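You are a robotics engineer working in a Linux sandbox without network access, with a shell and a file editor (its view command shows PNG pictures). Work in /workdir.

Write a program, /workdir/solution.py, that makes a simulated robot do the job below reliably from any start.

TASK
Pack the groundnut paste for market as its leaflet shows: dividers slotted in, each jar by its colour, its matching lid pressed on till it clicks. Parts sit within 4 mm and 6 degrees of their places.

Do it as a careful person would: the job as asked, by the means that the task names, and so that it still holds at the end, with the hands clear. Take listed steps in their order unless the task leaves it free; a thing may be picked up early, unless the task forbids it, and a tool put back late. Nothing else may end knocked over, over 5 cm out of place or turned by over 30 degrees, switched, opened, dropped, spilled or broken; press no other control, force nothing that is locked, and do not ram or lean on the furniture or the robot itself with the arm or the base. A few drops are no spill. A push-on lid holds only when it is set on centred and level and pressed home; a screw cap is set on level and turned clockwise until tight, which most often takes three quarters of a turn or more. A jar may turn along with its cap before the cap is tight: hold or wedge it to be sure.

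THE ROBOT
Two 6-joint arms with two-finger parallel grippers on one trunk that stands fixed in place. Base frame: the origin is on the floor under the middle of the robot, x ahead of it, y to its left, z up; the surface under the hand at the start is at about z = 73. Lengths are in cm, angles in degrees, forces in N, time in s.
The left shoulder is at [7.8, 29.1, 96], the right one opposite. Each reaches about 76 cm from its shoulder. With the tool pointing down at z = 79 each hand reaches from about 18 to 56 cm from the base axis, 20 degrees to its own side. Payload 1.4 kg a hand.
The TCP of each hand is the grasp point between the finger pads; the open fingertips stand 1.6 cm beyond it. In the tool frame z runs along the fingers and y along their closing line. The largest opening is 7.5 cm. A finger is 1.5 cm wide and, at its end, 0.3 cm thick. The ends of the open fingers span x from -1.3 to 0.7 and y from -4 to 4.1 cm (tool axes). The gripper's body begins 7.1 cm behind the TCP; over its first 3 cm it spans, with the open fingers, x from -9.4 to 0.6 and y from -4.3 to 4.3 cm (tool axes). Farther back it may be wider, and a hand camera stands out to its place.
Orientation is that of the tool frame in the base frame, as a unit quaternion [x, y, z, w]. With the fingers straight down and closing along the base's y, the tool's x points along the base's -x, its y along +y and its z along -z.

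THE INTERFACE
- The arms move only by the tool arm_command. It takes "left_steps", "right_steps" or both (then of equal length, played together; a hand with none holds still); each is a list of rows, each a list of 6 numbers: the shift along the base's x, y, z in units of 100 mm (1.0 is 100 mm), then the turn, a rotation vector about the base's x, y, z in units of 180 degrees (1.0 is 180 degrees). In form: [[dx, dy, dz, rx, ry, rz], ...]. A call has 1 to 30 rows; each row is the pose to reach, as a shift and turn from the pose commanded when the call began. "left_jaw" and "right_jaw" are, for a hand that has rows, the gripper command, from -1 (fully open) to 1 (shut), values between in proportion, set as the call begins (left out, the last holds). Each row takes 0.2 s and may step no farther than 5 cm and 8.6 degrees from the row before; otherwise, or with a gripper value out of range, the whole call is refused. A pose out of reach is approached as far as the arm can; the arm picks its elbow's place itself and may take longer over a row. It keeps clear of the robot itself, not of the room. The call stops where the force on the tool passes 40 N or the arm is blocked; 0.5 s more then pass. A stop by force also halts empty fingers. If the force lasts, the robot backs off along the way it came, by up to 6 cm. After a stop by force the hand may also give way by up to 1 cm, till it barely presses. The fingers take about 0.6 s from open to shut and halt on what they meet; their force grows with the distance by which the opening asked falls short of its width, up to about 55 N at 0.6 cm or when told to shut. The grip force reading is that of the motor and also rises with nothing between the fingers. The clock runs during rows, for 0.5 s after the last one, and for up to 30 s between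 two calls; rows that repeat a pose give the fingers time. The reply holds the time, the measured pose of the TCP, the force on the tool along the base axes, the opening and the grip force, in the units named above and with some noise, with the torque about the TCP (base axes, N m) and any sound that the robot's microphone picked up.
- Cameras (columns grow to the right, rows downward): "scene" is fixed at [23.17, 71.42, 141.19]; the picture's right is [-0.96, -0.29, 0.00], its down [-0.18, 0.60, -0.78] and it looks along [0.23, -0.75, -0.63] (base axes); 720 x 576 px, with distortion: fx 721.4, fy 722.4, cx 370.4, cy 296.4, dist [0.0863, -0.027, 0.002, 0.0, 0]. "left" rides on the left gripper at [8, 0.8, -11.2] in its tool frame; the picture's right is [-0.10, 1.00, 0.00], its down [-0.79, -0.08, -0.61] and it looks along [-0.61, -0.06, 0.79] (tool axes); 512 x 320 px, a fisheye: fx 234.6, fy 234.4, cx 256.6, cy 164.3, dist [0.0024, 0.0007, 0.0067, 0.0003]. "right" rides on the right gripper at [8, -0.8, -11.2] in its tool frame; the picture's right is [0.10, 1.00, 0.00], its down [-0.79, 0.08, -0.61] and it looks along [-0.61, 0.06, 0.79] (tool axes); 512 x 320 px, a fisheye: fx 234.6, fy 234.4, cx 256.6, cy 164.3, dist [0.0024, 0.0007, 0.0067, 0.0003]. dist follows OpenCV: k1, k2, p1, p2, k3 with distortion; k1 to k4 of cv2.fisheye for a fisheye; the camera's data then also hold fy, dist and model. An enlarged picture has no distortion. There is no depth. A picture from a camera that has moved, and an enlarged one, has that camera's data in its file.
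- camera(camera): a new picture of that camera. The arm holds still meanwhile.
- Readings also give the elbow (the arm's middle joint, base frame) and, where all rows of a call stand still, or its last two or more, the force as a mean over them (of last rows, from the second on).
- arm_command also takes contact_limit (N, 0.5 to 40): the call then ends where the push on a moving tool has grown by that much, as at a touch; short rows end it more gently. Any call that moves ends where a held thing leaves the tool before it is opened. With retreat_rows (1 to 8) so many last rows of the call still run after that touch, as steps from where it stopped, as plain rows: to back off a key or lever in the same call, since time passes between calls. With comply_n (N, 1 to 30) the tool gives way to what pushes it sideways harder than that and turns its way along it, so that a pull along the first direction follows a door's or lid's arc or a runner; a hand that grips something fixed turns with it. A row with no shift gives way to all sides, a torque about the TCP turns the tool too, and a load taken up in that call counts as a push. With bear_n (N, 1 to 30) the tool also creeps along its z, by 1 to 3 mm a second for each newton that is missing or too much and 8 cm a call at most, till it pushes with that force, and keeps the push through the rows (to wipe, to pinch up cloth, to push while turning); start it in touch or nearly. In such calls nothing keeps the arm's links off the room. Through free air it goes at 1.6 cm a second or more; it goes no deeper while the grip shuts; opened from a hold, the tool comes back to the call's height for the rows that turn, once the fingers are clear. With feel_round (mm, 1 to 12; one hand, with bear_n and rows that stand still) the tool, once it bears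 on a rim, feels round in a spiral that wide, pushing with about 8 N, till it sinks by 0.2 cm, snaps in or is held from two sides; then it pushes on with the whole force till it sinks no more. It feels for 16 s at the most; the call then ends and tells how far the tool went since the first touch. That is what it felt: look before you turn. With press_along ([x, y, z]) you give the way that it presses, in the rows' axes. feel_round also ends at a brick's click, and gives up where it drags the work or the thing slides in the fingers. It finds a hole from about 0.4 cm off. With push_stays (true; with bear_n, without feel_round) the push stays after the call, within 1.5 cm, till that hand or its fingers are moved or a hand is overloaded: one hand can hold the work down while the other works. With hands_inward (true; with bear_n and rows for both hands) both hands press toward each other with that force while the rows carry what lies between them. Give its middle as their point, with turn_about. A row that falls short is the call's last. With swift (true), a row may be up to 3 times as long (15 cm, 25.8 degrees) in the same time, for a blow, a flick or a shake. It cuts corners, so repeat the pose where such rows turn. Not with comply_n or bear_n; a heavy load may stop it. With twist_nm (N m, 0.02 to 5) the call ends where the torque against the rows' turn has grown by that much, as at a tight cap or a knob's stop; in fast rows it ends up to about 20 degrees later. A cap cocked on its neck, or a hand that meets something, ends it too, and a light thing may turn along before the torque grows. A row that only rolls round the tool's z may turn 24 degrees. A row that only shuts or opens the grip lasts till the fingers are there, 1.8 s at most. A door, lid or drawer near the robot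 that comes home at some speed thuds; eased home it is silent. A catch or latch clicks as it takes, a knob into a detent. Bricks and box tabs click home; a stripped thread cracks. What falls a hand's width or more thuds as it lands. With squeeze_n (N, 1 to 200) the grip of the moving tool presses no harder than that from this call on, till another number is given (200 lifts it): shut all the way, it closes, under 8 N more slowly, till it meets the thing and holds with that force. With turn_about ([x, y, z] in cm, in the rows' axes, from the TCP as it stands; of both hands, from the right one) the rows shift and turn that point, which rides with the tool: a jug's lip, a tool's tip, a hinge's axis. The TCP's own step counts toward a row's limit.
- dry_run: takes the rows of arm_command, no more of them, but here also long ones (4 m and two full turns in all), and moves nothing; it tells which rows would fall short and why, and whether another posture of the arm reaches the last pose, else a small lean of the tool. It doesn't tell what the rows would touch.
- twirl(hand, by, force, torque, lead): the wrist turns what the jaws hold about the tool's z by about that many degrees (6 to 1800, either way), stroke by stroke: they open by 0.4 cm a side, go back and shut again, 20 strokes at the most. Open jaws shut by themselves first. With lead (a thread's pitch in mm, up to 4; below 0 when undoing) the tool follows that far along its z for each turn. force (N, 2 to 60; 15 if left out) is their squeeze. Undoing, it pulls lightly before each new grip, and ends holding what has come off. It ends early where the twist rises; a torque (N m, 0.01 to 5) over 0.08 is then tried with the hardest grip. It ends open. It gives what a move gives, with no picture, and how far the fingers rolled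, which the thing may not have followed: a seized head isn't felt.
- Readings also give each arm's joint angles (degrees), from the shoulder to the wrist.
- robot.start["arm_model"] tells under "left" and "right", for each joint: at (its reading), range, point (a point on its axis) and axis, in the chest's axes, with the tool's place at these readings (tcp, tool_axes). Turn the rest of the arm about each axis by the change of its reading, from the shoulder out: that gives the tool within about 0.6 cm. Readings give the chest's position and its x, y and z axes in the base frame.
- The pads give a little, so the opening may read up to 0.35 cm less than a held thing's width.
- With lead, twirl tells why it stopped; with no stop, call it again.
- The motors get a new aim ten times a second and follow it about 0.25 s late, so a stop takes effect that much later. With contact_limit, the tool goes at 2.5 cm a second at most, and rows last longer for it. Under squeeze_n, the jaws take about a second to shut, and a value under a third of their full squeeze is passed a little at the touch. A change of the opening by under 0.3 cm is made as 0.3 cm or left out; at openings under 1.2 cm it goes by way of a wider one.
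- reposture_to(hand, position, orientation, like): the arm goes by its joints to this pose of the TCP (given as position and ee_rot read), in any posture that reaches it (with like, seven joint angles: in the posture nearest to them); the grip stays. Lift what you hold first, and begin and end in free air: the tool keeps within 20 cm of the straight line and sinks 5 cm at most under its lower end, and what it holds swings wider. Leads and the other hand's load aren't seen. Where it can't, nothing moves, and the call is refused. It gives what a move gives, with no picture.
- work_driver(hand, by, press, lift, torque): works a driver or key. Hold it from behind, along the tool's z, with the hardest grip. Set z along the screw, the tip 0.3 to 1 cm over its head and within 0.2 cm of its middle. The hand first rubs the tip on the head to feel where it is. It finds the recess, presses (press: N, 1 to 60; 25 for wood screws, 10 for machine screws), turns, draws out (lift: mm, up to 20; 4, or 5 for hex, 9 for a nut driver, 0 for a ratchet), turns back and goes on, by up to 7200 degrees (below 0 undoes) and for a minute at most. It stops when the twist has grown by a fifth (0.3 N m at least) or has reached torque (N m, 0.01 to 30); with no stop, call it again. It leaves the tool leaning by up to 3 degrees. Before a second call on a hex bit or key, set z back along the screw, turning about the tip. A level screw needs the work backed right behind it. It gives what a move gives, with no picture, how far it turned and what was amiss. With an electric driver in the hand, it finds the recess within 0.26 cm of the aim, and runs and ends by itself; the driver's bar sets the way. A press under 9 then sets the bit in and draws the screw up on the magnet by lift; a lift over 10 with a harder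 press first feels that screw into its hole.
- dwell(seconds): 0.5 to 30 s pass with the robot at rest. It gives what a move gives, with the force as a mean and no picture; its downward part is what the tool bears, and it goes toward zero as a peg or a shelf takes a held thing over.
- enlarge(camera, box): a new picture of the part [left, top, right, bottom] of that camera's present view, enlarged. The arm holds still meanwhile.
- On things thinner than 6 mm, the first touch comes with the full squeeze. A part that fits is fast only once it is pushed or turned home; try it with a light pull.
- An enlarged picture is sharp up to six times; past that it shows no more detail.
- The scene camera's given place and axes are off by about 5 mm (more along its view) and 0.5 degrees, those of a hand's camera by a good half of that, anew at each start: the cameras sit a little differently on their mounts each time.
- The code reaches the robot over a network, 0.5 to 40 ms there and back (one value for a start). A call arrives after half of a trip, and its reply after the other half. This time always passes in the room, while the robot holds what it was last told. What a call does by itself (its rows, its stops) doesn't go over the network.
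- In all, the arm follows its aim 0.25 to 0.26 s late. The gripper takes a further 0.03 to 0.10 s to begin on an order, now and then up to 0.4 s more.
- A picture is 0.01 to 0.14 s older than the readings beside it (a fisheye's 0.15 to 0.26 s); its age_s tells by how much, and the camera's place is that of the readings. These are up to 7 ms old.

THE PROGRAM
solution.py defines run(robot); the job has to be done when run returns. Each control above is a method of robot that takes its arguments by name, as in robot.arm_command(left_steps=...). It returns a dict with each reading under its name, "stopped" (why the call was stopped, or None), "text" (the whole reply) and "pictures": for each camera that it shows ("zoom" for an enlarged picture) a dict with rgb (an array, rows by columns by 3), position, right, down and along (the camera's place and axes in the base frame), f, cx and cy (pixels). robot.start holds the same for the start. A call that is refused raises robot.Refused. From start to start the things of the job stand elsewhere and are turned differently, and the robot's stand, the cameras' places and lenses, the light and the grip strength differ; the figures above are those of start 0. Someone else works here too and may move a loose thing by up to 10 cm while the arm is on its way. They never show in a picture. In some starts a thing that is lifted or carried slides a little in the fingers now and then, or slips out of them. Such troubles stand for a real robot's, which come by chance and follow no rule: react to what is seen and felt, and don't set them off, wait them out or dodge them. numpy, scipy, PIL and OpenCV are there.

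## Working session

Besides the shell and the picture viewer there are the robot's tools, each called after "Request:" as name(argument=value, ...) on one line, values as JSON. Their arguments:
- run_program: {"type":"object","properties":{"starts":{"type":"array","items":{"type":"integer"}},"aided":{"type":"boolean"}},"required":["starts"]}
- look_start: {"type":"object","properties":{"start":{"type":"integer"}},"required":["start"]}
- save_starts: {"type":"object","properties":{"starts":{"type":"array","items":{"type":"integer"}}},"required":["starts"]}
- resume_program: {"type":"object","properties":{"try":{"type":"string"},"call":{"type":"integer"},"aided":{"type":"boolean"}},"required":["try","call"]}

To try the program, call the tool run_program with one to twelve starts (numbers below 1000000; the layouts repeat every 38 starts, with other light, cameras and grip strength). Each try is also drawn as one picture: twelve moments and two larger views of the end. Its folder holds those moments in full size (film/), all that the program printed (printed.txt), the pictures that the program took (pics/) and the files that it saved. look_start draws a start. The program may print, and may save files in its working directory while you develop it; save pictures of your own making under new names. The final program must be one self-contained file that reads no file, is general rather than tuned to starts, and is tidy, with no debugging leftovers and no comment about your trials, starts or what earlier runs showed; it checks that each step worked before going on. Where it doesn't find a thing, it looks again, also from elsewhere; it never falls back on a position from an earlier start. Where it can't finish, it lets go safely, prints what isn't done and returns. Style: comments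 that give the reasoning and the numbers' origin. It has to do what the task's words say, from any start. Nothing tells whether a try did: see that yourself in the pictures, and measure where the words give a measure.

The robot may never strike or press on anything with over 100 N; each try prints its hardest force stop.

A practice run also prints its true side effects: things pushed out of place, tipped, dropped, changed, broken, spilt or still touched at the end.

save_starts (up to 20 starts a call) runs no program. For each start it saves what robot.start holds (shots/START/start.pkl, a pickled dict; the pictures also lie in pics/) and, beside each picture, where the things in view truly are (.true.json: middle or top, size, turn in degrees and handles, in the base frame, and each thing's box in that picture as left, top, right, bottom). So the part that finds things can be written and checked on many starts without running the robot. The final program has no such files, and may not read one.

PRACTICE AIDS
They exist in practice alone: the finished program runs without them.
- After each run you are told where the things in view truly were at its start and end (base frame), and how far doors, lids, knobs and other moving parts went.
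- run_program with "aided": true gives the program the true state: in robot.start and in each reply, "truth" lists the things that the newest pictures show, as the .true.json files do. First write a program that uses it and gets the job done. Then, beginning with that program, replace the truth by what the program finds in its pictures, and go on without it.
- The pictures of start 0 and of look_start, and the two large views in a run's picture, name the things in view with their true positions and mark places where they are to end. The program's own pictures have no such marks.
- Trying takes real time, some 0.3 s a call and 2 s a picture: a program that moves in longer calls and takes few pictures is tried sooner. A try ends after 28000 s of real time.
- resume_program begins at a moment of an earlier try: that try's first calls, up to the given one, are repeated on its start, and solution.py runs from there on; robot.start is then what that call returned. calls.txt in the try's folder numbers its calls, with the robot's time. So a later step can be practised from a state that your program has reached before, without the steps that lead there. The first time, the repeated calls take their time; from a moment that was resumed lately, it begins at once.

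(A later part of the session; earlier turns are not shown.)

```bash
cd /workdir/dev; cat src/60_plan.py src/70_survey.py
```

```text
# ---------------------------------------------------------------------------
# Choosing grasps
# ---------------------------------------------------------------------------

# Per kind: the height of the fingertips over its foot, its width there, and the
# openings to take it and to let it go in the crate.
TIP = {"long": 1.6, "short": 1.6, "jar": 3.9, "lid": 0.45, "capped": LID_SEAT + 0.45, "wall": 2.4}
WIDTH = {"long": BOARD, "short": BOARD, "jar": 2 * JAR_R, "lid": 2 * LID_R, "capped": 2 * LID_R, "wall": WALL + LINER}
TAKE = {"long": 3.6, "short": 3.6, "jar": FULL_OPENING, "lid": FULL_OPENING, "capped": 6.6, "wall": 3.0}
LEAVE = {"long": 1.8, "short": 1.8, "jar": 6.1, "lid": 6.2, "capped": 6.2, "wall": 2.2}
# Where along a divider it may be taken; a short one has the long one under its middle.
ALONG = {"long": (0.0, -5.0, -7.0), "short": (-2.6,)}
# A lean adds reach, but lowers the camera behind the fingers toward the table.
TILTS = (-3, 5, 12, 19, 26, 32, 37, 41, 45, 49, 53, 57, 61, 65)
RELAY_COST = 1.4


def hand_points(opening):
    """Balls that cover a hand, in tool axes: centres and radii. The first 72 are the fingers."""
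    levels = np.array([(1.55, -0.4, 0.25), (0.6, -1.3, 0.45), (-0.35, -2.2, 0.6), (-1.3, -3.1, 0.8),
                       (-3.3, -5.6, 1.6), (-5.3, -8.0, 2.4)])
    balls = [(x, s * (opening / 2 + y), z, 0.1 if z > -2 else 0.4) for s in (-1, 1) for z, back, thick in levels
             for x in (0.65, (0.65 + back) / 2, back) for y in (0, thick)]
    half = max(3.7, opening / 2 + 2.0)
    balls += [(x, y, z, 0.6) for x in (0.9, -4.2, -9.4) for y in np.linspace(-half, half, 5) for z in (-6.4, -10)]
    balls += [(4, 0, -11.5, 1.2), (8.2, -0.8, -11.5, 2.0), (8.2, 0.8, -11.5, 2.0), (-4.4, 0, -15, 4.0)]
    return np.array(balls)[:, :3], np.array(balls)[:, 3]


def fingertip(R):
    """The lowest point of shut fingers whose axes are R, in those axes."""
    points = hand_points(0)[0][:72]
    heights = points @ R[2]
    return points[heights < heights.min() + 0.01].mean(0)


def distance(points, things):
    """How far each point lies from the nearest of the things."""
    gaps = np.full(len(points), np.inf)
    for thing in things:
        local = apply(inv(thing.T), points)
        for solid in thing.hull:
            gaps = np.minimum(gaps, solid.distance(local))
    return gaps


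def room(points, radii, things):
    """The least gap between these balls and the things, the table or the robot's slab."""
    slab = (points[:, ::2] - (SLAB_X, SLAB_Z)).max(1)
    return (np.minimum.reduce([distance(points, things), points[:, 2] - TABLE, slab]) - radii).min()


def trespass(bench, points, radii, y):
    """How far these balls stand out sideways beyond where the job's things are, and a thing at y.

    The neighbours' things, which the map lacks, stand as little as 4.5 cm beyond the outermost.
    """
    sides = np.r_[bench.zone[:, 1], y]
    return max(0, (points[:, 1] + radii).max() - sides.max() - 4, sides.min() - 4 - (points[:, 1] - radii).min())


def blind(arm, tool, T):
    """Whether the slab hides a thing at T from the camera of a hand at this pose."""
    eye = (tool @ arm.mount)[:3, 3]
    return SLAB_MASK.hit(eye, unit(T[None, :3, 3] + UP - eye))[0][0] < np.inf


class Hold:
    """How a hand has a thing at one place. A carry keeps the arm, the lean and the place along a divider."""

    def __init__(self, kind, key, heading):
        self.kind, self.key, self.heading, self.cost = kind, key, heading, np.inf
        self.arm, self.tilt, self.along = key

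    def tool(self, T):
        """The tool's pose for the thing standing at T."""
        heading = self.heading
        if self.kind not in ROUND:
            heading += (yaw_of(T) - heading + 90) % 180 - 90
        # The pinch lies 0.8 cm beyond the TCP, and the fingertips' corner is their lowest point.
        spot = apply(T, UP * TIP[self.kind]) + UP * (1.55 * cos(self.tilt) + 0.65 * sin(abs(self.tilt)))
        return pose(spot + toward(heading) * (self.along - 0.8 * sin(self.tilt)), attitude(heading, self.tilt))


def best_holds(bench, thing, T, opening, keys=None):
    """For each arm, lean and place along the thing, the cheapest hold of it at T."""
    points, radii = hand_points(opening)
    # A thing may have been seen a few millimetres too low.
    T = raised(T, max(0, TABLE - T[2, 3]))
    others = [other for other in bench.things if other is not thing and norm(other.T[:2, 3] - T[:2, 3]) < 45]
    itself, best = Thing(thing.kind, T, thing.colour), {}
    for key in itertools.product(bench.arms, TILTS, ALONG.get(thing.kind, (0.0,))) if keys is None else keys:
        arm, tilt, along = key
        outward = bearing(T[:3, 3] - shoulder(arm.side))
        headings = outward + np.arange(-90, 91, 10) if thing.kind in ROUND else yaw_of(T) + np.array([0, 180])
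        ranked = []
        for heading in headings:
            hold = Hold(thing.kind, key, heading)
            tool = hold.tool(T)
            slack = min(arm.slack(tool), arm.slack(raised(tool, 7)))
            if slack > 0:
                # From a lean of 28 degrees on, the camera looks too flat to judge distance well.
                strain = (abs(tilt - 15) / 25 + max(0, tilt - 28) / 10 + abs(wrap(heading - outward)) / 120
                          + max(0, 15 - slack) / 6)
                ranked.append((strain + abs(along) / 15, hold, tool))
        for strain, hold, tool in sorted(ranked, key=lambda entry: entry[0]):
            if key in best and strain >= best[key].cost:
                break
            placed = apply(tool, points)
            free = min(room(placed[:72], radii[:72], others) + 0.3, room(placed[72:], radii[72:], others + [itself]))
            hold.cost = (strain + 3 * max(0, 0.6 - free) + 0.6 * trespass(bench, placed, radii, T[1, 3])
                         + 1.5 * blind(arm, tool, T))
            if free > 0.1 and (key not in best or hold.cost < best[key].cost):
                best[key] = hold
    return best


def easiest(holds):
    return min(holds.values(), key=lambda hold: hold.cost)


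def cheapest(takes, leaves):
    """The best carry between two places, as (cost, hold to take, hold to leave)."""
    pairs = [(takes[key].cost + leaves[key].cost, takes[key], leaves[key]) for key in takes if key in leaves]
    return min(pairs, key=lambda pair: pair[0], default=(np.inf, None, None))


def free_spots(bench, thing):
    """Places among the job's things with room to set a jar or lid down, the handiest for both arms first."""
    points, fence = GROUND[::4, ::4].reshape(-1, 3), ConvexHull(bench.zone).equations
    points = points[((points[:, :2] @ fence[:, :2].T + fence[:, 2]).max(1) < 0)
                    & (distance(points + UP, [other for other in bench.things if other is not thing]) > JAR_R + 2.2)]
    while len(points):
        spot = points[norm(points[:, :2] - (42, 0), axis=1).argmin()]
        points = points[norm(points - spot, axis=1) > 5]
        yield flat(*spot)


def relay(bench, thing, takes, leaves=None):
    """The best spot on the table at which to change the hold: (cost, hold to take, hold to leave, spot).

    With no seat to go on to, the spot has to suit a time when the crate is full.
    """
    ways = [(np.inf, None, None, None)]
    with bench.only(bench.things + ([] if leaves else [Thing("load", bench.crate.T)])):
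        for spot in itertools.islice(free_spots(bench, thing), 14):
            halfway = best_holds(bench, thing, spot, FULL_OPENING)
            cost, first, second = cheapest(takes, halfway)
            if first:
                # Setting down on the bare table needs little care.
                cost -= 0.7 * second.cost
                ways.append((cost + (cheapest(halfway, leaves)[0] if leaves else easiest(halfway).cost), first, second, spot))
            if sum(way[0] < np.inf for way in ways) == 4:
                break
    return min(ways, key=lambda way: way[0])


def route(bench, thing, takes, leaves):
    """The best next carry toward a seat: (hold to take, hold to leave, spot on the table or None for the seat)."""
    cost, first, second = cheapest(takes, leaves)
    if thing.kind in ROUND and leaves and cost > easiest(takes).cost + easiest(leaves).cost + RELAY_COST + 0.5:
        detour, *way = relay(bench, thing, takes, leaves)
        if detour + RELAY_COST < cost:
            return way
    if not first:
        raise Trouble(f"no hold of the {thing} reaches its place")
    return first, second, None


# ---------------------------------------------------------------------------
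# Getting about, and surveying the bench
# ---------------------------------------------------------------------------

# A lidded jar in the crate stands 7.5 cm high, and a plain move may sag by 1 cm.
CRUISE = TABLE + 9.2
# Things of the neighbouring benches stand up to 21 cm high.
ALOFT = TABLE + 28
# High places to look from, each for either arm: how far before the crate, how far
# from it toward the arm's own side, and the lean.
LOOKOUTS = ((24, 12, -8), (4, 16, 8), (13, 3, 0))
MORE_LOOKOUTS = ((14, 24, 0), (24, 0, -15), (0, 5, 15))
COLOURS = ("red", "yellow")


def lowest(arm, tool):
    """The height of the lowest point of a hand and its load; over the robot's slab the hand counts as lower."""
    points, radii = hand_points(arm.opening)
    x, _, z = apply(tool, points).T - radii
    low = (z - (x < SLAB_X + 1) * (SLAB_Z + 1 - CRUISE)).min()
    if arm.held:
        low = min(low, apply(tool @ arm.grip, arm.held.hull[0].corners)[:, 2].min())
    return low


def travel(arm, goal, **options):
    """Up, over everything in a straight line, and down to the goal."""
    start, poses = arm.aim, []
    joints = inverse(arm.side, start), inverse(arm.side, goal)
    for t in np.linspace(0, 1, 13):
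        # The wrist turns as its joints would, so it never passes their limits.
        R = forward(arm.side, joints[0] + t * (joints[1] - joints[0]))[:3, :3]
        T = pose(between(start, goal, t)[:3, 3], R)
        # Between a high and a low place, most of the way is gone high.
        T[2, 3] = min(start[2, 3] + 4 * t * max(0, goal[2, 3] - start[2, 3]),
                      max(start[2, 3], goal[2, 3]), goal[2, 3] + 4 * (1 - t) * max(0, start[2, 3] - goal[2, 3]))
        poses.append(raised(T, max(0, CRUISE - lowest(arm, T))))
    arm.glide(poses + [goal], **options)


def within_reach(arm, goal):
    """A pose to look from, drawn back toward the shoulder as far as the arm needs."""
    while arm.slack(goal) < 6 and norm((goal[:3, 3] - shoulder(arm.side))[:2]) > 35:
        goal = shifted(goal, unit((shoulder(arm.side) - goal[:3, 3]) * [1, 1, 0]))
    return goal


def park(arm):
    """To the side and high, out of the other arm's way and mostly out of the scene camera's."""
    goal = pose((26, 38 * arm.side, ALOFT), DOWN)
    if gap(arm.aim, goal)[0] > 3:
        travel(arm, goal)


def call_up(bench, arm):
    """Only one arm works at a time."""
    for other in bench.arms:
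        if other is not arm:
            park(other)


def lookouts(bench, arms, spots):
    """Views of the bench from one high place after another."""
    for arm, (x, y, tilt) in itertools.product(arms, spots):
        call_up(bench, arm)
        middle = bench.crate.T[:3, 3] if bench.crate else (50, 0)
        travel(arm, within_reach(arm, pose((max(21, middle[0] - x), middle[1] + y * arm.side, ALOFT), attitude(0, tilt))))
        yield Overview(arm.look(wide=True))


def search_views(bench, first):
    """Ever more views for a search: from this arm, the other, further places, and the scene camera."""
    arms = sorted(bench.arms, key=lambda arm: arm is not first)
    yield from lookouts(bench, arms, LOOKOUTS)
    yield from lookouts(bench, arms, MORE_LOOKOUTS)
    park(arms[1])
    yield Overview(View(bench.robot.camera(camera="scene")["pictures"]["scene"]))


def spot_crate(bench, overviews):
    """Finds the crate by pictures whose camera may yet be some degrees off."""
    crate, best = bench.crate or Thing("crate", flat(0, 0, TABLE)), (0.55, None)
    packed = bench.family(crate)[1:]
    for overview in overviews:
        for _, T in overview.propose([crate])[:2]:
            inside = [(T @ inv(crate.T) @ thing.T, thing.solids) for thing in packed]
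            fit = Fit([overview.view], [(T, CRATE)] + inside, [], T[:3, 3] + RIM * UP, spread([2.0, 2.0, 3.0], 1.5))
            note("spot crate", fit)
            if fit.count > 100 and fit.score > best[0]:
                best = fit.score, fit.motion @ T
        if best[0] > 0.66:
            break
    if best[1] is None:
        raise Trouble("the crate is not to be seen")
    if not bench.crate:
        bench.crate = crate
        bench.things.append(crate)
    bench.put_crate(upright(best[1]))
    bench.loosen_crate(2.5, 4.0)


def overhead(bench, arm, thing, swing=0, tilt=10):
    """A picture from so close above a thing that the crate would just fit in."""
    call_up(bench, arm)
    middle = upright(thing.T)[:3, 3]
    heading = bearing(middle - shoulder(arm.side)) + swing
    goal = within_reach(arm, pose(middle + 15 * UP - (4 + tilt / 3) * toward(heading), attitude(heading, tilt)))
    travel(arm, goal)
    arm.ease(goal, fade=10)
    return arm.look()


def nearest_arm(bench, thing):
    """The arm to look at a thing with; a hand that holds something can't let the other one by."""
    return min(bench.arms, key=lambda arm: (not arm.held, norm(thing.T[:3, 3] - shoulder(arm.side))))


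def crate_views(bench):
    """Three views into the crate, each placed by the crate as it shows there."""
    arm, views, seen = nearest_arm(bench, bench.crate), [], []
    for swing in (-50, 0, 50):
        views.append(overhead(bench, arm, bench.crate, swing, 0))
        bench.sight_crate(views[-1], arm)
        seen.append(bench.crate.T)
    return [view.carried(T @ inv(bench.crate.T), []) for view, T in zip(views, seen)]


def inspect(bench):
    """Measures how each jar stands in the crate."""
    views = crate_views(bench)
    for thing in bench.packed():
        if thing.kind == "jar":
            bench.sight(views, thing, 0.2, lean=0.3, lift=0.05)
        elif thing.kind == "capped":
            # Only the lid's rim is sharp enough for this, and its height is known.
            place = bench.crate.T @ thing.seat
            fit = Fit(views, [(place, thing.solids[-1:])], bench.bodies(thing) + [(place, thing.solids[:-1])],
                      place[:3, 3], spread(0, [0.25, 0.25, 0.02]))
            note("lid of " + str(thing), fit)
            if fit.score < 0.2:
                raise Lost(thing)
            thing.T = fit.motion @ place
    note("inspect", bench)


def calibrate(bench, arm):
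    """Looks at the crate from three sides, which tells the arm's joint offsets and its camera's mount."""
    for _ in range(3):
        views = [overhead(bench, arm, bench.crate, swing, tilt) for swing, tilt in ((0, 10), (-50, 25), (50, 5))]
        arm.find_mount(views)
        try:
            for view in views:
                bench.sight_crate(view, arm)
            note("calibrated", arm, bench)
            return
        except Lost:
            spot_crate(bench, search_views(bench, arm))
    raise Lost(bench.crate)


def rack_load(rack):
    """The three dividers as they stand in a full rack."""
    return [Thing(kind, rack.T @ flat(0, y, RACK_FLOOR), carrier=rack)
            for kind, y in (("long", RACK_PITCH), ("short", 0), ("short", -RACK_PITCH))]


def sightings(bench, overview, family):
    """Where a view shows the first of these things, with the others in it: (evidence, pose)."""
    thing, found = family[0], []
    for likeness, T in overview.propose(family):
        foot = T[:3, 3] + 1.5 * UP
        sight_line = foot + np.outer(np.arange(12), unit(overview.view.T[:3, 3] - foot))
        if thing.kind == "leaflet":
            return [(likeness, T)]
        # What seems to stand in or behind another thing is its label, or a drawing on the leaflet.
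        if distance(sight_line, bench.things).min() > 0.5:
            fit = Fit([overview.view], [(T @ inv(thing.T) @ member.T, member.solids) for member in family],
                      bench.bodies(), foot, spread([1, 1, 0 if thing.kind in ROUND else 3], 0.6))
            note("find " + str(thing), fit)
            T = upright(fit.motion @ T)
            # Chance likenesses score up to about 0.45, and true ones about 0.7.
            if fit.score > 0.42 and fit.count > 15 and all(gap(T, other)[0] > 4 for _, other in found):
                found.append((likeness * min(1, (fit.score - 0.4) / 0.25), T))
    return found


def locate(bench, family, count, known, more):
    """The `count` best attested places of such things, by all known views and as many more as it takes."""
    def weight(place):
        return sum(evidence ** 2 for evidence, _ in place)

    places, apart = [], 4.5 if family[0].kind in ROUND else 10
    for number, overview in enumerate(itertools.chain(known, more), 1):
        for evidence, T in sightings(bench, overview, family):
            near = [place for place in places if gap(place[0][1], T)[0] < apart]
            if not near:
                places.append([])
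            (near or places[-1:])[0].append((evidence, T))
        for place in places:
            place.sort(key=lambda sighting: -sighting[0])
        places.sort(key=weight, reverse=True)
        note("places", family[0], [(round(weight(p), 2), len(p), p[0][1][:2, 3]) for p in places])
        if number >= len(known) and len(places) >= count and weight(places[count - 1]) > 0.5:
            break
    if len(places) < count:
        raise Trouble(f"a {family[0]} is not to be seen")
    return [place[0][1] for place in places[:count]]


def survey(bench):
    """Makes the map: first the crate, by which the arms are calibrated, then all the rest."""
    right = bench.arms[1]
    at_start = [Overview(View(bench.robot.start["pictures"][name])) for name in ("left", "right", "scene")]
    spot_crate(bench, itertools.chain(at_start, search_views(bench, right)))
    known = []
    for arm in bench.arms[::-1]:
        calibrate(bench, arm)
        known += lookouts(bench, [arm], LOOKOUTS)

    def more(views=lookouts(bench, bench.arms, MORE_LOOKOUTS)):
        for overview in views:
            known.append(overview)
            yield overview

    for kind, colour in [("leaflet", None), ("rack", None)] + list(itertools.product(("jar", "lid"), COLOURS)):
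        model = Thing(kind, flat(0, 0, TABLE), colour)
        family = [model] + (rack_load(model) if kind == "rack" else [])
        for T in locate(bench, family, 3 if kind in ROUND else 1, list(known), more()):
            thing = Thing(kind, T, colour)
            bench.things += [thing] + (rack_load(thing) if kind == "rack" else [])
    bench.crate.home = upright(bench.crate.T)
    bench.zone = np.array([thing.T[:2, 3] for thing in bench.things if thing.kind != "leaflet"])
    note("map", bench)


def find_again(bench, thing):
    """A thing has been moved or dropped. Those like it can't be told from it, so all are sought."""
    arm = nearest_arm(bench, thing)
    if thing is bench.crate:
        spot_crate(bench, search_views(bench, arm))
        bench.sight_crate(overhead(bench, arm, thing), arm)
        return
    if norm(thing.T[:2, 3] - bench.crate.T[:2, 3]) < CRATE_X and thing.carrier in (None, bench.crate):
        with contextlib.suppress(Lost):
            bench.sight(crate_views(bench), thing, 0.6, lean=3, lift=1.5)
            thing.carrier = bench.crate
            return
        thing.carrier = thing.seat = None
    thing = thing.carrier or thing
    sought = bench.loose(thing.kind, thing.colour)
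    families = [bench.family(other) for other in sought]
    with bench.only([other for other in bench.things if not any(other in family for family in families)]):
        views = search_views(bench, arm)
        places = locate(bench, families[0], len(sought), list(itertools.islice(views, len(LOOKOUTS))), views)
    for other, T in zip(sought, places):
        bench.move(other, T)
```

```bash
cd /workdir/dev; cat src/80_skills.py
```

```text
# ---------------------------------------------------------------------------
# Taking and setting down
# ---------------------------------------------------------------------------

# Boards get the full squeeze in any case; 35 N holds a jar and does not dent a lid.
SQUEEZE = {"long": 200, "short": 200, "jar": 35, "lid": 35, "capped": 35, "wall": 35}
TOP = RIM - FLOOR       # the crate's rim over its floor
NOTCH = 1.6             # a short divider whose notch misses the long one's stands this high
NECK = JAR_H - LID_SEAT  # a lid that misses the jar's neck lies this high


class Jammed(Trouble):
    """The held thing must not be lifted, as the crate would come along."""


def holds(arm, kind):
    """Whether the fingers are shut on such a thing; the pads give by up to 0.35 cm."""
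    return abs(arm.opening - WIDTH[kind] + 0.1) < 0.35


def grip(bench, thing, hold):
    """Brings the fingers round a standing thing, looking again at each stage, and shuts them."""
    arm, over = hold.arm, thing.height - TIP[thing.kind]

    def look(target, shift):
        if blind(arm, arm.tool, thing.T):
            return None
        view = arm.look()
        # What stands in the crate has been measured from above, which a flat view could only spoil.
        if thing.carrier is bench.crate:
            bench.sight_crate(view, arm)
        else:
            bench.sight([view], target, shift)
        return view

    call_up(bench, arm)
    above = raised(hold.tool(thing.T), over + 4)
    # Where the slab would hide it from the hand, it is measured from before the slab's edge.
    if blind(arm, hold.tool(thing.T), thing.T):
        above = shifted(above, (max(0, SLAB_X + 2 - (above @ arm.mount)[0, 3]), 0, max(0, CRUISE - lowest(arm, above))))
    travel(arm, above, opening=TAKE[thing.kind])
    view = look(thing.carrier or thing, 1.0)
    # The map is a centimetre or two off, too much to thread the fingers between things.
    for other in bench.things:
        if view and other is not thing and other.kind in ROUND and not other.carrier and gap(other.T, thing.T)[0] < 14:
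            with contextlib.suppress(Lost):
                bench.sight([view], other, 0.8)
    hold = best_holds(bench, thing, thing.T, TAKE[thing.kind], [hold.key]).get(hold.key)
    if not hold:
        raise Trouble(f"the {thing} needs another hold")
    above = raised(hold.tool(thing.T), over + 4)
    shift, angle = gap(arm.aim, above)
    if shift > 3 or angle > 15:
        travel(arm, above)
    arm.ease(raised(hold.tool(thing.T), over + 0.9), pace=0.8, fade=12)
    look(thing, 0.3)
    for _ in range(3):
        arm.ease(hold.tool(thing.T), free=False)
        # The fingers now hide much of it; should it really be gone, they will close on nothing.
        with contextlib.suppress(Lost):
            look(thing, 0.2)
        miss = hold.tool(thing.T)[:3, 3] - arm.tool[:3, 3]
        note("take miss", miss)
        if norm(miss[:2]) < 0.35 and abs(miss[2]) < 0.35:
            break
        arm.unsure += 0.5
        arm.ease(raised(hold.tool(thing.T), 1.2), fade=12)
    else:
        arm.ease(hold.tool(thing.T), free=False)
    arm.jaws(0, rows=7, squeeze_n=SQUEEZE[thing.kind])
    note("grip", arm.opening)
    if not holds(arm, thing.kind):
        raise Lost(thing, f"the fingers closed to {arm.opening} cm on the {thing}")
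    # The pads centre the thing between them and set it square to themselves.
    found = inv(arm.tool) @ thing.T
    up = unit(found[:3, 2] * [1, 0, 1])
    across = np.array([0.0, 1.0 if found[1, 1] > 0 else -1.0, 0.0])
    arm.held, arm.grip, arm.hold = thing, pose(found[:3, 3] * [1, 0, 1], np.c_[np.cross(across, up), across, up]), hold
    thing.carrier, arm.views = None, []
    arm.unsure += 1


def take(bench, thing, hold):
    arm, slotted = hold.arm, thing.carrier is bench.crate and thing.kind not in ROUND
    grip(bench, thing, hold)
    if slotted:
        draw_out(Setting(bench, arm.hold, inv(bench.crate.T) @ raised(upright(thing.T), FLOOR)))
    else:
        arm.ease(raised(arm.tool, 2.2), fade=8)
    bench.sight_held(arm.look(), arm)


def let_go(arm, opening):
    """Opens the fingers and draws them up clear of the thing."""
    thing = arm.held
    arm.jaws(opening)
    arm.held = None
    arm.ease(raised(arm.tool, thing.height - TIP[thing.kind] + 1.2), pace=0.6, fade=4, free=False)


def tool_for(hold, T):
    """The tool's pose that puts the held thing at T, however it has come to sit in the fingers."""
    held = hold.arm.grip
    turned = T[:3, :3].T @ hold.tool(T)[:3, :3] @ held[:3, :3]
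    if hold.kind in ROUND:
        return T @ pose(R=righting(turned[:, 2]) @ turned) @ inv(held)
    return T @ flat(0, 0, 0, 0 if turned[0, 0] > 0 else 180) @ inv(held)


def misfit(thing, T):
    """Where the two ends of a thing's foot lie from their places, in the frame of its place T."""
    ends = np.outer([-0.5, 0.5], [LENGTH.get(thing.kind, 0), 0, 0])
    found = apply(inv(T) @ thing.T, ends)
    return found[np.argsort(found[:, 0])] - ends


def set_down(bench, hold, spot):
    """Stands the held thing on the table."""
    arm, thing = hold.arm, hold.arm.held
    travel(arm, tool_for(hold, raised(spot, 2.5)))
    bench.sight_held(arm.look(), arm)
    arm.ease(tool_for(hold, raised(spot, 1.0)), fade=12)
    # The table's height is known to about 4 mm, and the soft arm only leans on it.
    arm.ease(tool_for(hold, raised(spot, -0.5)), pace=0.15, fade=6, free=False)
    thing.T, thing.seat = upright(arm.tool @ arm.grip), None
    let_go(arm, TAKE[thing.kind])


class Setting:
    """Steers the held thing to its seat in the crate, or onto the jar under that seat."""

    def __init__(self, bench, hold, seat, jar=None):
        self.bench, self.hold, self.seat, self.jar = bench, hold, seat, jar
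        self.arm, self.thing = hold.arm, hold.arm.held
        self.misses, self.planned = 0, bench.crate.T

    @property
    def place(self):
        if self.jar:
            return pose(apply(self.jar.T, LID_SEAT * UP), self.bench.crate.T[:3, :3])
        return self.bench.crate.T @ self.seat

    @property
    def misfit(self):
        return misfit(self.thing, self.place)

    @property
    def height(self):
        return self.misfit[:, 2].mean()

    def depths(self):
        """Aims for one try after another; the camera judges least well along its line of sight."""
        ahead = toward(self.hold.heading - yaw_of(self.place))[:2]
        return [depth * ahead for depth in (0, -0.2, 0.2, 0, -0.35, 0.35)]

    def tool(self, height, aside=(0, 0)):
        return tool_for(self.hold, self.place @ pose((*aside, height)))

    def look(self, pushed=False):
        arm = self.arm
        if pushed:
            self.bench.loosen_crate(0.15, 0.5)
        view = arm.look()
        if not holds(arm, self.thing.kind):
            raise Lost(self.thing)
        self.bench.sight_crate(view, arm)
        shift, angle = gap(self.planned, self.bench.crate.T)
        if shift > 3 or angle > 10:
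            raise Trouble(f"the crate has moved by {shift:.0f} cm and {angle:.0f} degrees")
        # In the crate, other edges pass for the held thing's; only a lid stays in plain sight.
        if pushed and self.thing.kind != "lid":
            arm.views = []
        else:
            # At a flat lean only the near end of a divider shows, which says nothing of its turn.
            self.bench.sight_held(view, arm, doubt=self.misses > 3 and self.hold.tilt < 35)
        # From lower down the lid hides the jar's mouth.
        if self.jar and self.height > NECK + 2:
            with contextlib.suppress(Lost):
                self.bench.sight([view], self.jar, 0.08, lean=0, lift=0)
        note("   misfit", self.misfit.ravel(), round(tilt_of(inv(self.place) @ self.thing.T), 1))

    def arrive(self, height):
        """The first careful move shows how the arm sags here, so it must end 2 cm clear of everything."""
        travel(self.arm, self.tool(max(height + 1.5, CRUISE - self.place[2, 3])))
        self.look()
        self.arm.unsure += 1
        self.lower(height, pace=0.8, fade=14)

    def hover(self, height, aside=(0, 0), within=0.3):
        for _ in range(4):
            self.lower(height, aside, fade=14)
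            if abs(self.misfit[:, :2] - aside).max() < within:
                return

    def lower(self, height, aside=(0, 0), free=True, **options):
        self.arm.ease(self.tool(height, aside), free=free, **options)
        self.look(pushed=not free)

    def bear(self, steps, swing=1.0):
        """Rows through (height, sideways shift, downward force)."""
        self.arm.bear([(self.tool(height, aside), force) for height, aside, force in steps], self.arm.grip[:3, 3], swing)

    def enter(self, mouth, aside):
        """Comes down on an opening at this height; aiming 1 cm too low makes a push of about 2.5 N."""
        self.hover(mouth + 0.9, aside)
        self.bear([(height, aside, 0) for height in np.r_[np.linspace(mouth + 0.7, mouth - 1, 20), [mouth - 1] * 4]])
        self.look(pushed=True)
        return self.height < mouth - 0.5

    def stir(self, mouth, radius):
        """Feels round for an opening that has been missed."""
        heights = np.linspace(max(self.height, mouth), mouth - 1.2, 8).tolist() + [mouth - 1.2] * 20
        self.bear([(height, radius * sin(180 * i / 27) * toward(40 * i)[:2], 0) for i, height in enumerate(heights)])
        self.look(pushed=True)
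        return self.height < mouth - 0.5

    def finish(self):
        """Lets go, and looks whether the thing has stayed in its seat."""
        thing, crate = self.thing, self.bench.crate
        thing.carrier, thing.seat = crate, self.seat
        let_go(self.arm, LEAVE[thing.kind])
        view = self.arm.look()
        self.bench.sight_crate(view, self.arm)
        with contextlib.suppress(Lost):
            self.bench.sight([view], thing, 0.2, lean=0.5)
        ends = misfit(thing, crate.T @ self.seat)
        note("DONE", thing, ends.ravel(), self.arm.reply["clock"])
        if thing.kind not in ROUND:
            if ends[:, 2].max() > 0.35:
                thing.seat = None
                raise Trouble(f"the {thing} stands {ends[:, 2].max():.1f} cm too high")
            thing.T = crate.T @ self.seat


def draw_out(setting):
    """Lifts a divider off or out of its slots. A jammed one would lift the crate, so it has to follow freely."""
    for height in np.arange(setting.height, TOP + 0.3, 1.2) + 1.2:
        setting.arm.ease(setting.tool(height), pace=0.2, fade=4, free=False)
        if setting.arm.aim[2, 3] - setting.arm.tool[2, 3] > 0.9:
            setting.arm.ease(setting.tool(height - 2), pace=0.2, fade=4, free=False)
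            raise Jammed(f"the {setting.thing} is jammed")


def slot_in(setting):
    """A divider has 1 mm of play, about as much as the arm's scatter, so it may take some tries.

    Sliding it about on the rim would only drag the light crate along: after a miss it is
    lifted, and aimed a little away from where it landed and from the end that stood higher.
    Halfway down, a short one's notch has to meet the long one's.
    """
    setting.arrive(TOP + 2.5)
    aside = np.zeros(2)
    for setting.misses in range(1, 21):
        if not setting.enter(TOP, aside):
            ends = setting.misfit
            aside = 0.6 * aside - 0.25 * ends[:, :2].mean(0) + (np.clip(0.25 * (ends[0, 2] - ends[1, 2]), -0.07, 0.07), 0)
        elif setting.thing.kind == "long" or any(setting.stir(NOTCH, radius) for radius in (0, 0.3, 0.5)):
            break
        draw_out(setting)
        # After some misses it is looked at afresh, in case it has slid in the fingers.
        if setting.misses % 4 == 0:
            setting.arrive(TOP + 2.5)
    else:
        raise Trouble(f"the {setting.thing} does not enter its slots")
    for force in (0.5, 4.0):
        heights = np.r_[np.linspace(setting.height, -0.1, 12), [-0.1] * 6]
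        setting.bear([(height, (0, 0), push) for height, push in zip(heights, np.linspace(0, force, 18))])
        setting.look(pushed=True)
        if setting.height < 0.35:
            break
    setting.bear([(0, (0, 0), push) for push in np.linspace(force, 0.3, 4)])
    setting.finish()


def stand_in(setting):
    """A jar has 3 mm of play each way in its cell."""
    setting.arrive(7.0)
    if not any(setting.enter(TOP, aside) for aside in setting.depths()):
        raise Trouble(f"the {setting.thing} does not enter its cell")
    # Where it has got in, it is free to go on straight down.
    aside = np.clip(setting.misfit[0, :2] / 2, -0.15, 0.15)
    for force in (0, 2):
        setting.bear([(height, aside, force) for height in np.r_[np.linspace(setting.height, -0.3, 20), [-0.3] * 4]])
        setting.look(pushed=True)
        if setting.height < 0.35:
            break
    if setting.height > 0.8:
        raise Trouble(f"the {setting.thing} sticks {setting.height:.1f} cm over its place")
    setting.finish()


def centre(setting):
    """Lifts the held jar a little and stands it down again, until it stands in the middle of its cell."""
    aside = np.zeros(2)
    setting.look(pushed=True)
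    for attempt in range(4):
        if norm(setting.misfit[0, :2]) < 0.15:
            break
        if attempt:
            aside = np.clip(aside - 0.5 * setting.misfit[0, :2], -0.25, 0.25)
        setting.arm.ease(setting.tool(0.9, aside), fade=8, free=False)
        setting.lower(-0.2, aside, fade=12, free=False)
    setting.finish()


def press_home(bench, hold, lid):
    """Presses ever harder until the lid snaps, with shut fingertips on its middle; between the pads it would slide and cock."""
    arm, snaps, R = hold.arm, hold.arm.snaps, hold.tool(lid.T)[:3, :3]
    tip = fingertip(R)
    tool = pose(apply(lid.T, LID_H * UP) - R @ tip, R)
    arm.jaws(0, rows=5, squeeze_n=20)
    for force in (20, 27, 33, 39):
        arm.ease(raised(tool, 0.8), fade=12)
        # Each press rises and falls within one call, or it would count as blocked.
        with contextlib.suppress(Stopped):
            arm.bear([(raised(tool, height), 0) for height in (0.5, 0.2, 0)]
                     + [(tool, force * share) for share in np.interp(range(25), (0, 10, 14, 23), (0, 1, 1, 0))], tip, swing=0.6)
        note("press", force, arm.reply[arm.name + "_wrist_force"], (arm.tool - tool)[:3, 3])
        if arm.snaps > snaps:
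            break
    arm.ease(raised(tool, 3), fade=4, free=False)
    arm.jaws(FULL_OPENING)


def cap(setting):
    """Sets the lid on and presses it home; from then on jar and lid are one thing."""
    bench, arm, jar, lid, snaps = setting.bench, setting.arm, setting.jar, setting.thing, setting.arm.snaps
    try:
        for aside in setting.depths():
            setting.arrive(NECK + 3.0)
            if setting.enter(NECK, aside) or setting.stir(NECK, 0.6):
                break
            arm.ease(setting.tool(NECK + 1.5), fade=4, free=False)
        else:
            raise Trouble(f"the {lid} does not go on its jar")
        lid.carrier = bench.crate
        let_go(arm, LEAVE["lid"])
        if arm.snaps == snaps:
            view = arm.look()
            bench.sight_crate(view, arm)
            # Where a lid hardly shows against its jar's label, it is taken to lie where it was let go.
            with contextlib.suppress(Lost):
                bench.sight([view], lid, 0.2, lean=1.5)
            note("lid", misfit(lid, setting.place)[0], tilt_of(lid.T))
            press_home(bench, setting.hold, lid)
    finally:
        if arm.snaps > snaps:
            capped = Thing("capped", jar.T, jar.colour, bench.crate)
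            capped.seat = jar.seat
            bench.things = [thing for thing in bench.things if thing not in (jar, lid)] + [capped]
    if arm.snaps == snaps:
        raise Lost(lid, f"the {lid} does not snap")
    bench.loosen_crate(0.3, 1.0)
    bench.sight_crate(arm.look(), arm)
    note("DONE", lid, arm.reply["clock"])
```

```bash
cd /workdir/dev; cat src/85_fetch.py src/90_job.py
```

```text
# ---------------------------------------------------------------------------
# Bringing near what stands too far
# ---------------------------------------------------------------------------

# The costs of holds that lean by about 37, 48 and 53 degrees. Beyond the first, the camera looks too flat
# to find a slot; beyond the second, to judge a grasp well; at the third it all but touches the table.
HARD_SLOT, HARD_TAKE, FLAT_TAKE = 2.2, 6.0, 8.0
NO_HOLD = 20.0
# Nothing may end over 5 cm from where it stood.
MOST_SHIFT = 4.2
# Where the crate's walls are whole, between the slots.
WALLS = ([flat(x, s * (CRATE_Y - WIDTH["wall"] / 2), 0) for x in (-CELL_X, 0, CELL_X) for s in (-1, 1)]
         + [flat(s * (CRATE_X - WIDTH["wall"] / 2), y, 0, 90) for y in (-CELL_Y, CELL_Y) for s in (-1, 1)])


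def effort(bench, thing, T, opening, keys=None):
    return min((hold.cost for hold in best_holds(bench, thing, T, opening, keys).values()), default=NO_HOLD)


def slot_effort(bench, T):
    """The cost of the hardest divider still to go in, were the crate at T."""
    costs, held = [], {arm.held: arm.hold for arm in bench.arms}
    for kind, _, seats in STEPS[:2]:
        for divider, seat in zip(bench.loose(kind), bench.open_seats(kind, seats)):
            # The crate must not bar the way to the rack either, even if the map is 1 cm off.
            with bench.imagine(bench.crate, shifted(T, unit((divider.T - T)[:3, 3]))):
                keys = [held[divider].key] if divider in held else list(best_holds(bench, divider, divider.T, TAKE[kind]))
            with bench.imagine(bench.crate, T):
                costs.append(effort(bench, divider, T @ seat, LEAVE[kind], keys))
    return max(costs)


def later_effort(bench, thing, T):
    """The cost of taking a jar or lid at T once the other jars are all in the crate."""
    with bench.only([other for other in bench.things if other.kind != "jar"] + [Thing("load", bench.crate.T)]):
        return effort(bench, thing, T, FULL_OPENING)


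def way_is_free(bench, thing, goal):
    """Whether the crate or a lid can slide there. Jars and lids need 1 cm to spare, for the fingers."""
    foot = [JAR_R * toward(a) for a in range(0, 360, 30)] if thing.kind in ROUND else list(itertools.product(
        np.linspace(-CRATE_X, CRATE_X, 15), np.linspace(-CRATE_Y, CRATE_Y, 11), [0]))
    swept = np.vstack([apply(between(thing.T, goal, t), foot) + UP for t in np.linspace(0.3, 1, 8)])
    return all(distance(swept, [other]).min() > (1 if other.kind in ROUND else 0.3)
               for other in bench.things if other not in bench.family(thing))


def wall_hold(bench, goal):
    """The best hold of one of the crate's walls that also works at the goal: (wall, hold)."""
    ways, keys = [(np.inf, None, None)], [(arm, tilt, 0.0) for arm in bench.arms if not arm.held for tilt in TILTS]
    for place in WALLS:
        wall = Thing("wall", bench.crate.T @ place, carrier=bench.crate)
        takes = best_holds(bench, wall, wall.T, TAKE["wall"], keys)
        with bench.imagine(bench.crate, goal):
            leaves = best_holds(bench, wall, goal @ place, LEAVE["wall"], list(takes))
        cost, first, second = cheapest(takes, leaves)
        if first and abs(wrap(first.heading - second.heading)) < 45:
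            ways.append((cost, wall, first))
    return min(ways, key=lambda way: way[0])[1:]


def crate_goals(bench):
    """Where the crate can slide to, turned by up to 24 degrees from how it stood at first: (cost, goal)."""
    for length, angle, yaw in itertools.product((1.5, 3, MOST_SHIFT), range(90, 271, 20), range(-24, 25, 8)):
        goal = shifted(bench.crate.home, length * toward(angle)) @ flat(0, 0, 0, yaw)
        if way_is_free(bench, bench.crate, goal):
            yield length / 20 + abs(yaw) / 60, goal


def slide(bench, handle, hold, goal):
    """Slides the crate by a wall, or the rack by a divider."""
    arm, carrier = hold.arm, handle.carrier
    note("PLAN", "shift " + carrier.kind, (goal - carrier.T)[:2, 3], np.array([wrap(yaw_of(goal) - yaw_of(carrier.T))]), hold.arm.name, hold.tilt)
    motion = goal @ inv(upright(carrier.T))
    grip(bench, handle, hold)
    try:
        handle.carrier = carrier
        arm.ease(motion @ arm.aim, pace=0.3, fade=8, free=False)
    finally:
        bench.move(carrier, motion @ carrier.T)
        let_go(arm, LEAVE[handle.kind])


def shift_crate(bench, goals):
    """Slides the crate to the first of these goals that a hand can bring it to. Tells whether there was one."""
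    for goal in goals:
        wall, hold = wall_hold(bench, goal)
        if hold:
            with bench.only(bench.things + [wall]):
                slide(bench, wall, hold, goal)
            bench.put_crate(goal)
            bench.loosen_crate(1.0, 4.0)
            bench.sight_crate(overhead(bench, hold.arm, bench.crate), hold.arm)
            note("DONE", gap(upright(bench.crate.T), goal))
            return True
    return False


def push_near_rack(bench):
    """Slides the rack outward if a divider stands too close to the robot. Tells whether it did."""
    rack, = bench.all("rack")
    dividers, goal = bench.family(rack)[1:], shifted(rack.home, MOST_SHIFT * toward(0))
    # The map may be 1.5 cm off.
    with bench.imagine(rack, shifted(rack.T, -1.5 * toward(0))):
        barred = any(effort(bench, divider, divider.T, TAKE[divider.kind]) == NO_HOLD for divider in dividers)
    if barred and rack.T[0, 3] < min(goal[0, 3] - 1.5, SLAB_X + 15):
        for divider in dividers:
            holds = best_holds(bench, divider, divider.T, TAKE[divider.kind])
            if holds:
                slide(bench, divider, easiest(holds), shifted(upright(rack.T), (goal - rack.T)[:3, 3] * [1, 0, 0]))
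                bench.sight([easiest(holds).arm.look()], rack, 0.6)
                note("DONE", rack.T[:2, 3])
                return True
    return False


def fetch_far_crate(bench):
    """A hand can lean along a divider only, which adds little reach across it. Tells whether the crate was moved."""
    now = slot_effort(bench, upright(bench.crate.T))
    if now < HARD_SLOT:
        return False
    ranked = sorted(((cost + slot_effort(bench, goal), goal) for cost, goal in crate_goals(bench)), key=lambda entry: entry[0])
    note("hardest", now, [round(cost, 1) for cost, _ in ranked[:3]])
    return shift_crate(bench, [goal for cost, goal in ranked if cost < now - 0.5])


def touch(bench, thing, shift):
    """The best way to lay shut fingertips on a jar or lid all along its way: (cost, arm, tool pose, fingertip).

    Rolled on its side the hand can lie much flatter, as its camera is then clear
    of the table; and a finger's flat end draws a thing along, where its corner slips.
    """
    points, radii = hand_points(0)
    others, best = [other for other in bench.things if other is not thing], (np.inf, None, None, None)
    # A jar is pressed on the side that trails, which keeps it from toppling. A lid is
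    # low enough to be pressed short of its middle, but from 1 cm on it would tip.
    top, shorts = upright(thing.T)[:3, 3] + thing.height * UP, (0, 0.5, 1.0)
    if thing.kind == "jar":
        top, shorts = top - 1.2 * unit(shift), (0,)
    for arm, tilt, roll, swing, short in itertools.product(
            bench.arms, (34, 40, 46, 51, 56, 60, 64, 68, 72), (-87, 87), (0, -15, 15, -30, 30), shorts):
        outward = bearing(top - shoulder(arm.side))
        R = attitude(outward + swing, tilt) @ turn(2, roll)
        tip = fingertip(R)
        tool = pose(top - short * toward(outward) - R @ tip, R)
        slack = min(arm.slack(tool), arm.slack(shifted(tool, shift)))
        cost = tilt / 20 + abs(swing) / 60 + short + max(0, 10 - slack) / 6
        if slack > 0 and cost < best[0]:
            way = [apply(tool, points) + t * shift for t in np.linspace(0, 1, 6)]
            free = min(room(placed, radii, others) for placed in way)
            cost += 2 * max(0, 1.2 - free) + max(trespass(bench, placed, radii, top[1]) for placed in way)
            if free > 0.4 and cost < best[0]:
                best = cost, arm, tool, tip
    return best


def plan_drag(bench, thing):
    """How to drag a jar or lid to where it can be taken: (shift, arm, tool pose, fingertip), or None."""
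    ranked, best = [], (np.inf, None)
    for length, angle in itertools.product((4, 7, 10, 13), range(80, 281, 20)):
        goal = shifted(thing.T, length * toward(angle))
        if way_is_free(bench, thing, goal):
            cost = min(later_effort(bench, thing, goal), effort(bench, thing, goal, FULL_OPENING) + RELAY_COST)
            ranked.append((cost + length / 10, length * toward(angle)))
    for cost, shift in sorted(ranked, key=lambda entry: entry[0]):
        if cost > min(FLAT_TAKE, best[0] - 2):
            break
        strain, *way = touch(bench, thing, shift)
        best = min(best, (cost + strain, (shift, *way)), key=lambda entry: entry[0])
    return best[1]


def drag(bench, thing, shift, arm, tool, tip):
    """Shut fingertips reach 5 cm farther than a grasp, and draw along what they press on."""
    note("PLAN", "drag", thing.T[:2, 3], shift[:2], arm.name, round(180 - tilt_of(tool)))
    call_up(bench, arm)
    travel(arm, raised(tool, 7), opening=FULL_OPENING)
    mapped = thing.T
    bench.sight([arm.look()], thing, 1.0)
    tool, start = shifted(tool, (thing.T - mapped)[:3, 3] * [1, 1, 0] - 0.3 * UP), thing.T
    arm.jaws(0, rows=7, squeeze_n=20)
    arm.ease(raised(tool, 1.5), fade=12)
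    arm.ease(tool, pace=0.15, fade=4, free=False)
    # Without dither, which would let the fingers walk over it.
    arm.bear([(tool, force) for force in np.linspace(0, 5, 6)]
             + [(shifted(tool, t * shift), 5) for t in np.linspace(0, 1, round(norm(shift) / 0.4))], tip, swing=0)
    arm.ease(raised(arm.tool, 7), fade=4, free=False)
    arm.jaws(FULL_OPENING)
    thing.T = shifted(start, shift)
    bench.sight([arm.look()], thing, 1.0)
    note("DONE", thing.T[:2, 3])


def put_aside(bench, arm):
    _, _, hold, spot = relay(bench, arm.held, {arm.hold.key: arm.hold})
    if not hold:
        raise Trouble(f"there is no room to put the {arm.held} down")
    set_down(bench, hold, spot)


def carry_aside(bench, thing, hold):
    note("PLAN", "fetch", thing.T[:2, 3], np.r_[hold.cost], hold.arm.name, hold.tilt)
    take(bench, thing, hold)
    put_aside(bench, hold.arm)


def way_to_fetch(bench, thing, later):
    """A move that makes a thing easier to take than the cost `later`, as a function and its arguments; or None."""
    takes = best_holds(bench, thing, thing.T, FULL_OPENING)
    now = easiest(takes).cost if takes else NO_HOLD
    plan = now > FLAT_TAKE and plan_drag(bench, thing)
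    if plan:
        return drag, plan
    hold = now < later - 1 and relay(bench, thing, takes)[1]
    return (carry_aside, (hold,)) if hold else None


def ways_made(bench, thing):
    """Places for the crate that would let a hand by to a thing behind it, the farthest from that thing first."""
    def space(goal):
        return distance(thing.T[None, :3, 3] - 4 * toward(0) + UP, [Thing("crate", goal)])[0]

    for _, goal in sorted(crate_goals(bench), key=lambda entry: entry[0] - space(entry[1]))[:12]:
        with bench.imagine(bench.crate, goal):
            works = way_to_fetch(bench, thing, NO_HOLD) or later_effort(bench, thing, thing.T) < NO_HOLD
        if works:
            yield goal


def fetch_far_thing(bench):
    """Brings near a jar or lid that is too far, or that the full crate would bar. Tells whether it moved anything."""
    barred = []
    for thing in [thing for thing in bench.things if thing.kind in ROUND and not thing.carrier]:
        later = later_effort(bench, thing, thing.T)
        way = later > HARD_TAKE and way_to_fetch(bench, thing, later)
        if way:
            way[0](bench, thing, *way[1])
            return True
        if later == NO_HOLD and distance(thing.T[None, :3, 3] + UP, [bench.crate])[0] < 14:
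            barred.append(thing)
    return any(shift_crate(bench, ways_made(bench, thing)) for thing in barred)


# ---------------------------------------------------------------------------
# The job
# ---------------------------------------------------------------------------

# The task allows 4 mm, and the views from above are good to 1 mm, at worst to 2 mm.
# A jar that keeps coming to rest off its middle is allowed a little more each time.
WELL_CENTRED, PER_FIX = 0.25, 0.02


def choose(bench, things, seats):
    """Pairs things with seats so that all carries are easy, and gives the one to begin with: (thing, hold, seat)."""
    kind = things[0].kind
    leaves = [best_holds(bench, things[0], bench.crate.T @ seat, LEAVE[kind]) for seat in seats]
    takes = {thing: best_holds(bench, thing, thing.T, TAKE[kind]) for thing in things}
    # The near ones may be what is in the way of the far ones.
    things = [thing for thing in things if takes[thing]]
    if not things:
        raise Trouble(f"a {next(iter(takes))} is out of reach")
    if not all(leaves):
        raise Trouble(f"the place of a {things[0]} is out of reach")
    costs = np.array([[cheapest(takes[thing], holds)[0] for holds in leaves] for thing in things])
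    detours = np.add.outer([easiest(takes[thing]).cost for thing in things], [easiest(holds).cost for holds in leaves])
    detours += RELAY_COST + 0.8 if kind in ROUND else 100
    pairs = zip(*linear_sum_assignment(np.minimum(costs, detours)))
    # The far seats come first, as the hand would otherwise have to reach over full ones.
    i, j = max(pairs, key=lambda pair: (bench.crate.T @ seats[pair[1]])[0, 3] + easiest(leaves[pair[1]]).cost)
    thing = things[i]
    hold = route(bench, thing, takes[thing], leaves[j])[0]
    note("PLAN", thing, thing.T[:2, 3], seats[j][:2, 3], hold.arm.name, hold.tilt, hold.along, round(hold.heading), costs[i, j].round(1))
    return thing, hold, seats[j]


def deliver(bench, arm, seats):
    """Brings the held thing to one of these seats, or to the table if another hold would do much better."""
    thing, key = arm.held, arm.hold.key
    leaves = [best_holds(bench, thing, bench.crate.T @ seat, LEAVE[thing.kind]) for seat in seats]
    seat, holds = min(zip(seats, leaves), key=lambda pair: pair[1][key].cost if key in pair[1] else np.inf)
    _, hold, spot = route(bench, thing, {key: arm.hold}, holds)
    if spot is not None:
        note("RELAY", spot[:2, 3])
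        return set_down(bench, hold, spot)
    if thing.kind == "lid":
        return cap(Setting(bench, hold, seat, min(bench.all("jar"), key=lambda jar: gap(jar.seat, seat)[0])))
    return (stand_in if thing.kind in ROUND else slot_in)(Setting(bench, hold, seat))


def straighten(bench):
    """Checks the jars from above, and sets right those that are amiss. Tells whether all were right."""
    inspect(bench)
    amiss = []
    for thing in bench.packed():
        off = misfit(thing, bench.crate.T @ thing.seat)[0]
        if thing.kind == "jar" and (off[2] > 0.5 or norm(off[:2]) > 0.9):
            thing.seat = None
            raise Trouble(f"a {thing} is not down in its cell")
        # Pressing a lid on shakes the other jars about, so they are centred once all have theirs.
        if thing.kind == "capped" and not bench.all("lid") and norm(off[:2]) > WELL_CENTRED + PER_FIX * thing.fixes:
            amiss.append(thing)
    for thing in amiss:
        thing.fixes += 1
        holds = best_holds(bench, thing, thing.T, TAKE[thing.kind])
        if not holds:
            raise Trouble(f"the {thing} is out of reach")
        hold = easiest(holds)
        note("PLAN", "fix", thing.T[:2, 3], thing.seat[:2, 3], hold.arm.name, hold.tilt, hold.along, round(hold.heading), hold.cost)
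        grip(bench, thing, hold)
        centre(Setting(bench, hold.arm.hold, thing.seat))
    return not amiss


def advance(bench, kind, colour, seats):
    """Does the next thing that a step needs. Tells whether the step is done and checked."""
    arm, seats = next((arm for arm in bench.arms if arm.held), None), bench.open_seats(kind, seats)
    if arm and arm.held.kind == "capped":
        stand_in(Setting(bench, arm.hold, arm.held.seat))
    elif arm and (arm.held.kind, arm.held.colour) == (kind, colour):
        if kind in ROUND or not fetch_far_crate(bench):
            deliver(bench, arm, seats)
    elif arm:
        put_aside(bench, arm)
    elif not seats:
        # Each divider was checked as it was let go.
        return kind not in ROUND or straighten(bench)
    elif not (fetch_far_thing(bench) if kind in ROUND else push_near_rack(bench) or fetch_far_crate(bench)):
        thing, hold, seat = choose(bench, bench.loose(kind, colour), seats)
        take(bench, thing, hold)
        deliver(bench, hold.arm, [seat])
    return False


def recover(bench, trouble):
    """Gets the hands clear again, and brings the map up to date."""
    if isinstance(trouble, Lost):
        trouble.thing.missing = True
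    for arm in bench.arms:
        if arm.held and not holds(arm, arm.held.kind):
            arm.held.missing, arm.held = True, None
        if arm.held and isinstance(trouble, Jammed):
            arm.held.carrier = bench.crate
            let_go(arm, LEAVE[arm.held.kind])
        if lowest(arm, arm.tool) < CRUISE:
            if not arm.held:
                arm.jaws(min(FULL_OPENING, arm.opening + 1.2))
            arm.ease(raised(arm.tool, CRUISE - lowest(arm, arm.tool)), pace=0.6, fade=4, free=False)
    bench.loosen_crate(0.5, 2.0)
    for thing in bench.things:
        if thing.missing:
            find_again(bench, thing)
            thing.missing = False


def pack(bench, kind, colour, seats):
    """One step of the leaflet. Each trouble is reported, and the step goes on from what is then seen."""
    trouble = None
    for _ in range(8):
        try:
            if trouble:
                recover(bench, trouble)
            if any(advance(bench, kind, colour, seats) for _ in range(16)):
                return
            break
        except Trouble as new:
            print(f"Trouble: {new}.")
            note("trouble", new)
            trouble = new
    raise Trouble(f"the step of the {Thing(kind, None, colour)}s")


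def free_hand(bench, arm):
    """What a hand still holds is stood on a free spot, or else on what lies right under it."""
    with contextlib.suppress(Trouble):
        if arm.held.kind in ("jar", "lid"):
            put_aside(bench, arm)
        else:
            arm.glide([raised(arm.tool, TABLE - lowest(arm, arm.tool))], pace=0.4, contact_limit=8)
    if arm.held:
        let_go(arm, LEAVE[arm.held.kind])


def run(robot):
    bench, left = Bench(robot), list(STEPS)
    try:
        survey(bench)
        while left:
            pack(bench, *left[0])
            del left[0]
        print("The crate is packed.")
    except Trouble as trouble:
        print(f"Gave up on {trouble}. Not done:", ", ".join(f"{Thing(kind, None, colour)}s" for kind, colour, _ in left))
    for arm in sorted(bench.arms, key=lambda arm: not arm.held):
        with contextlib.suppress(Trouble):
            if arm.held:
                free_hand(bench, arm)
            park(arm)
```

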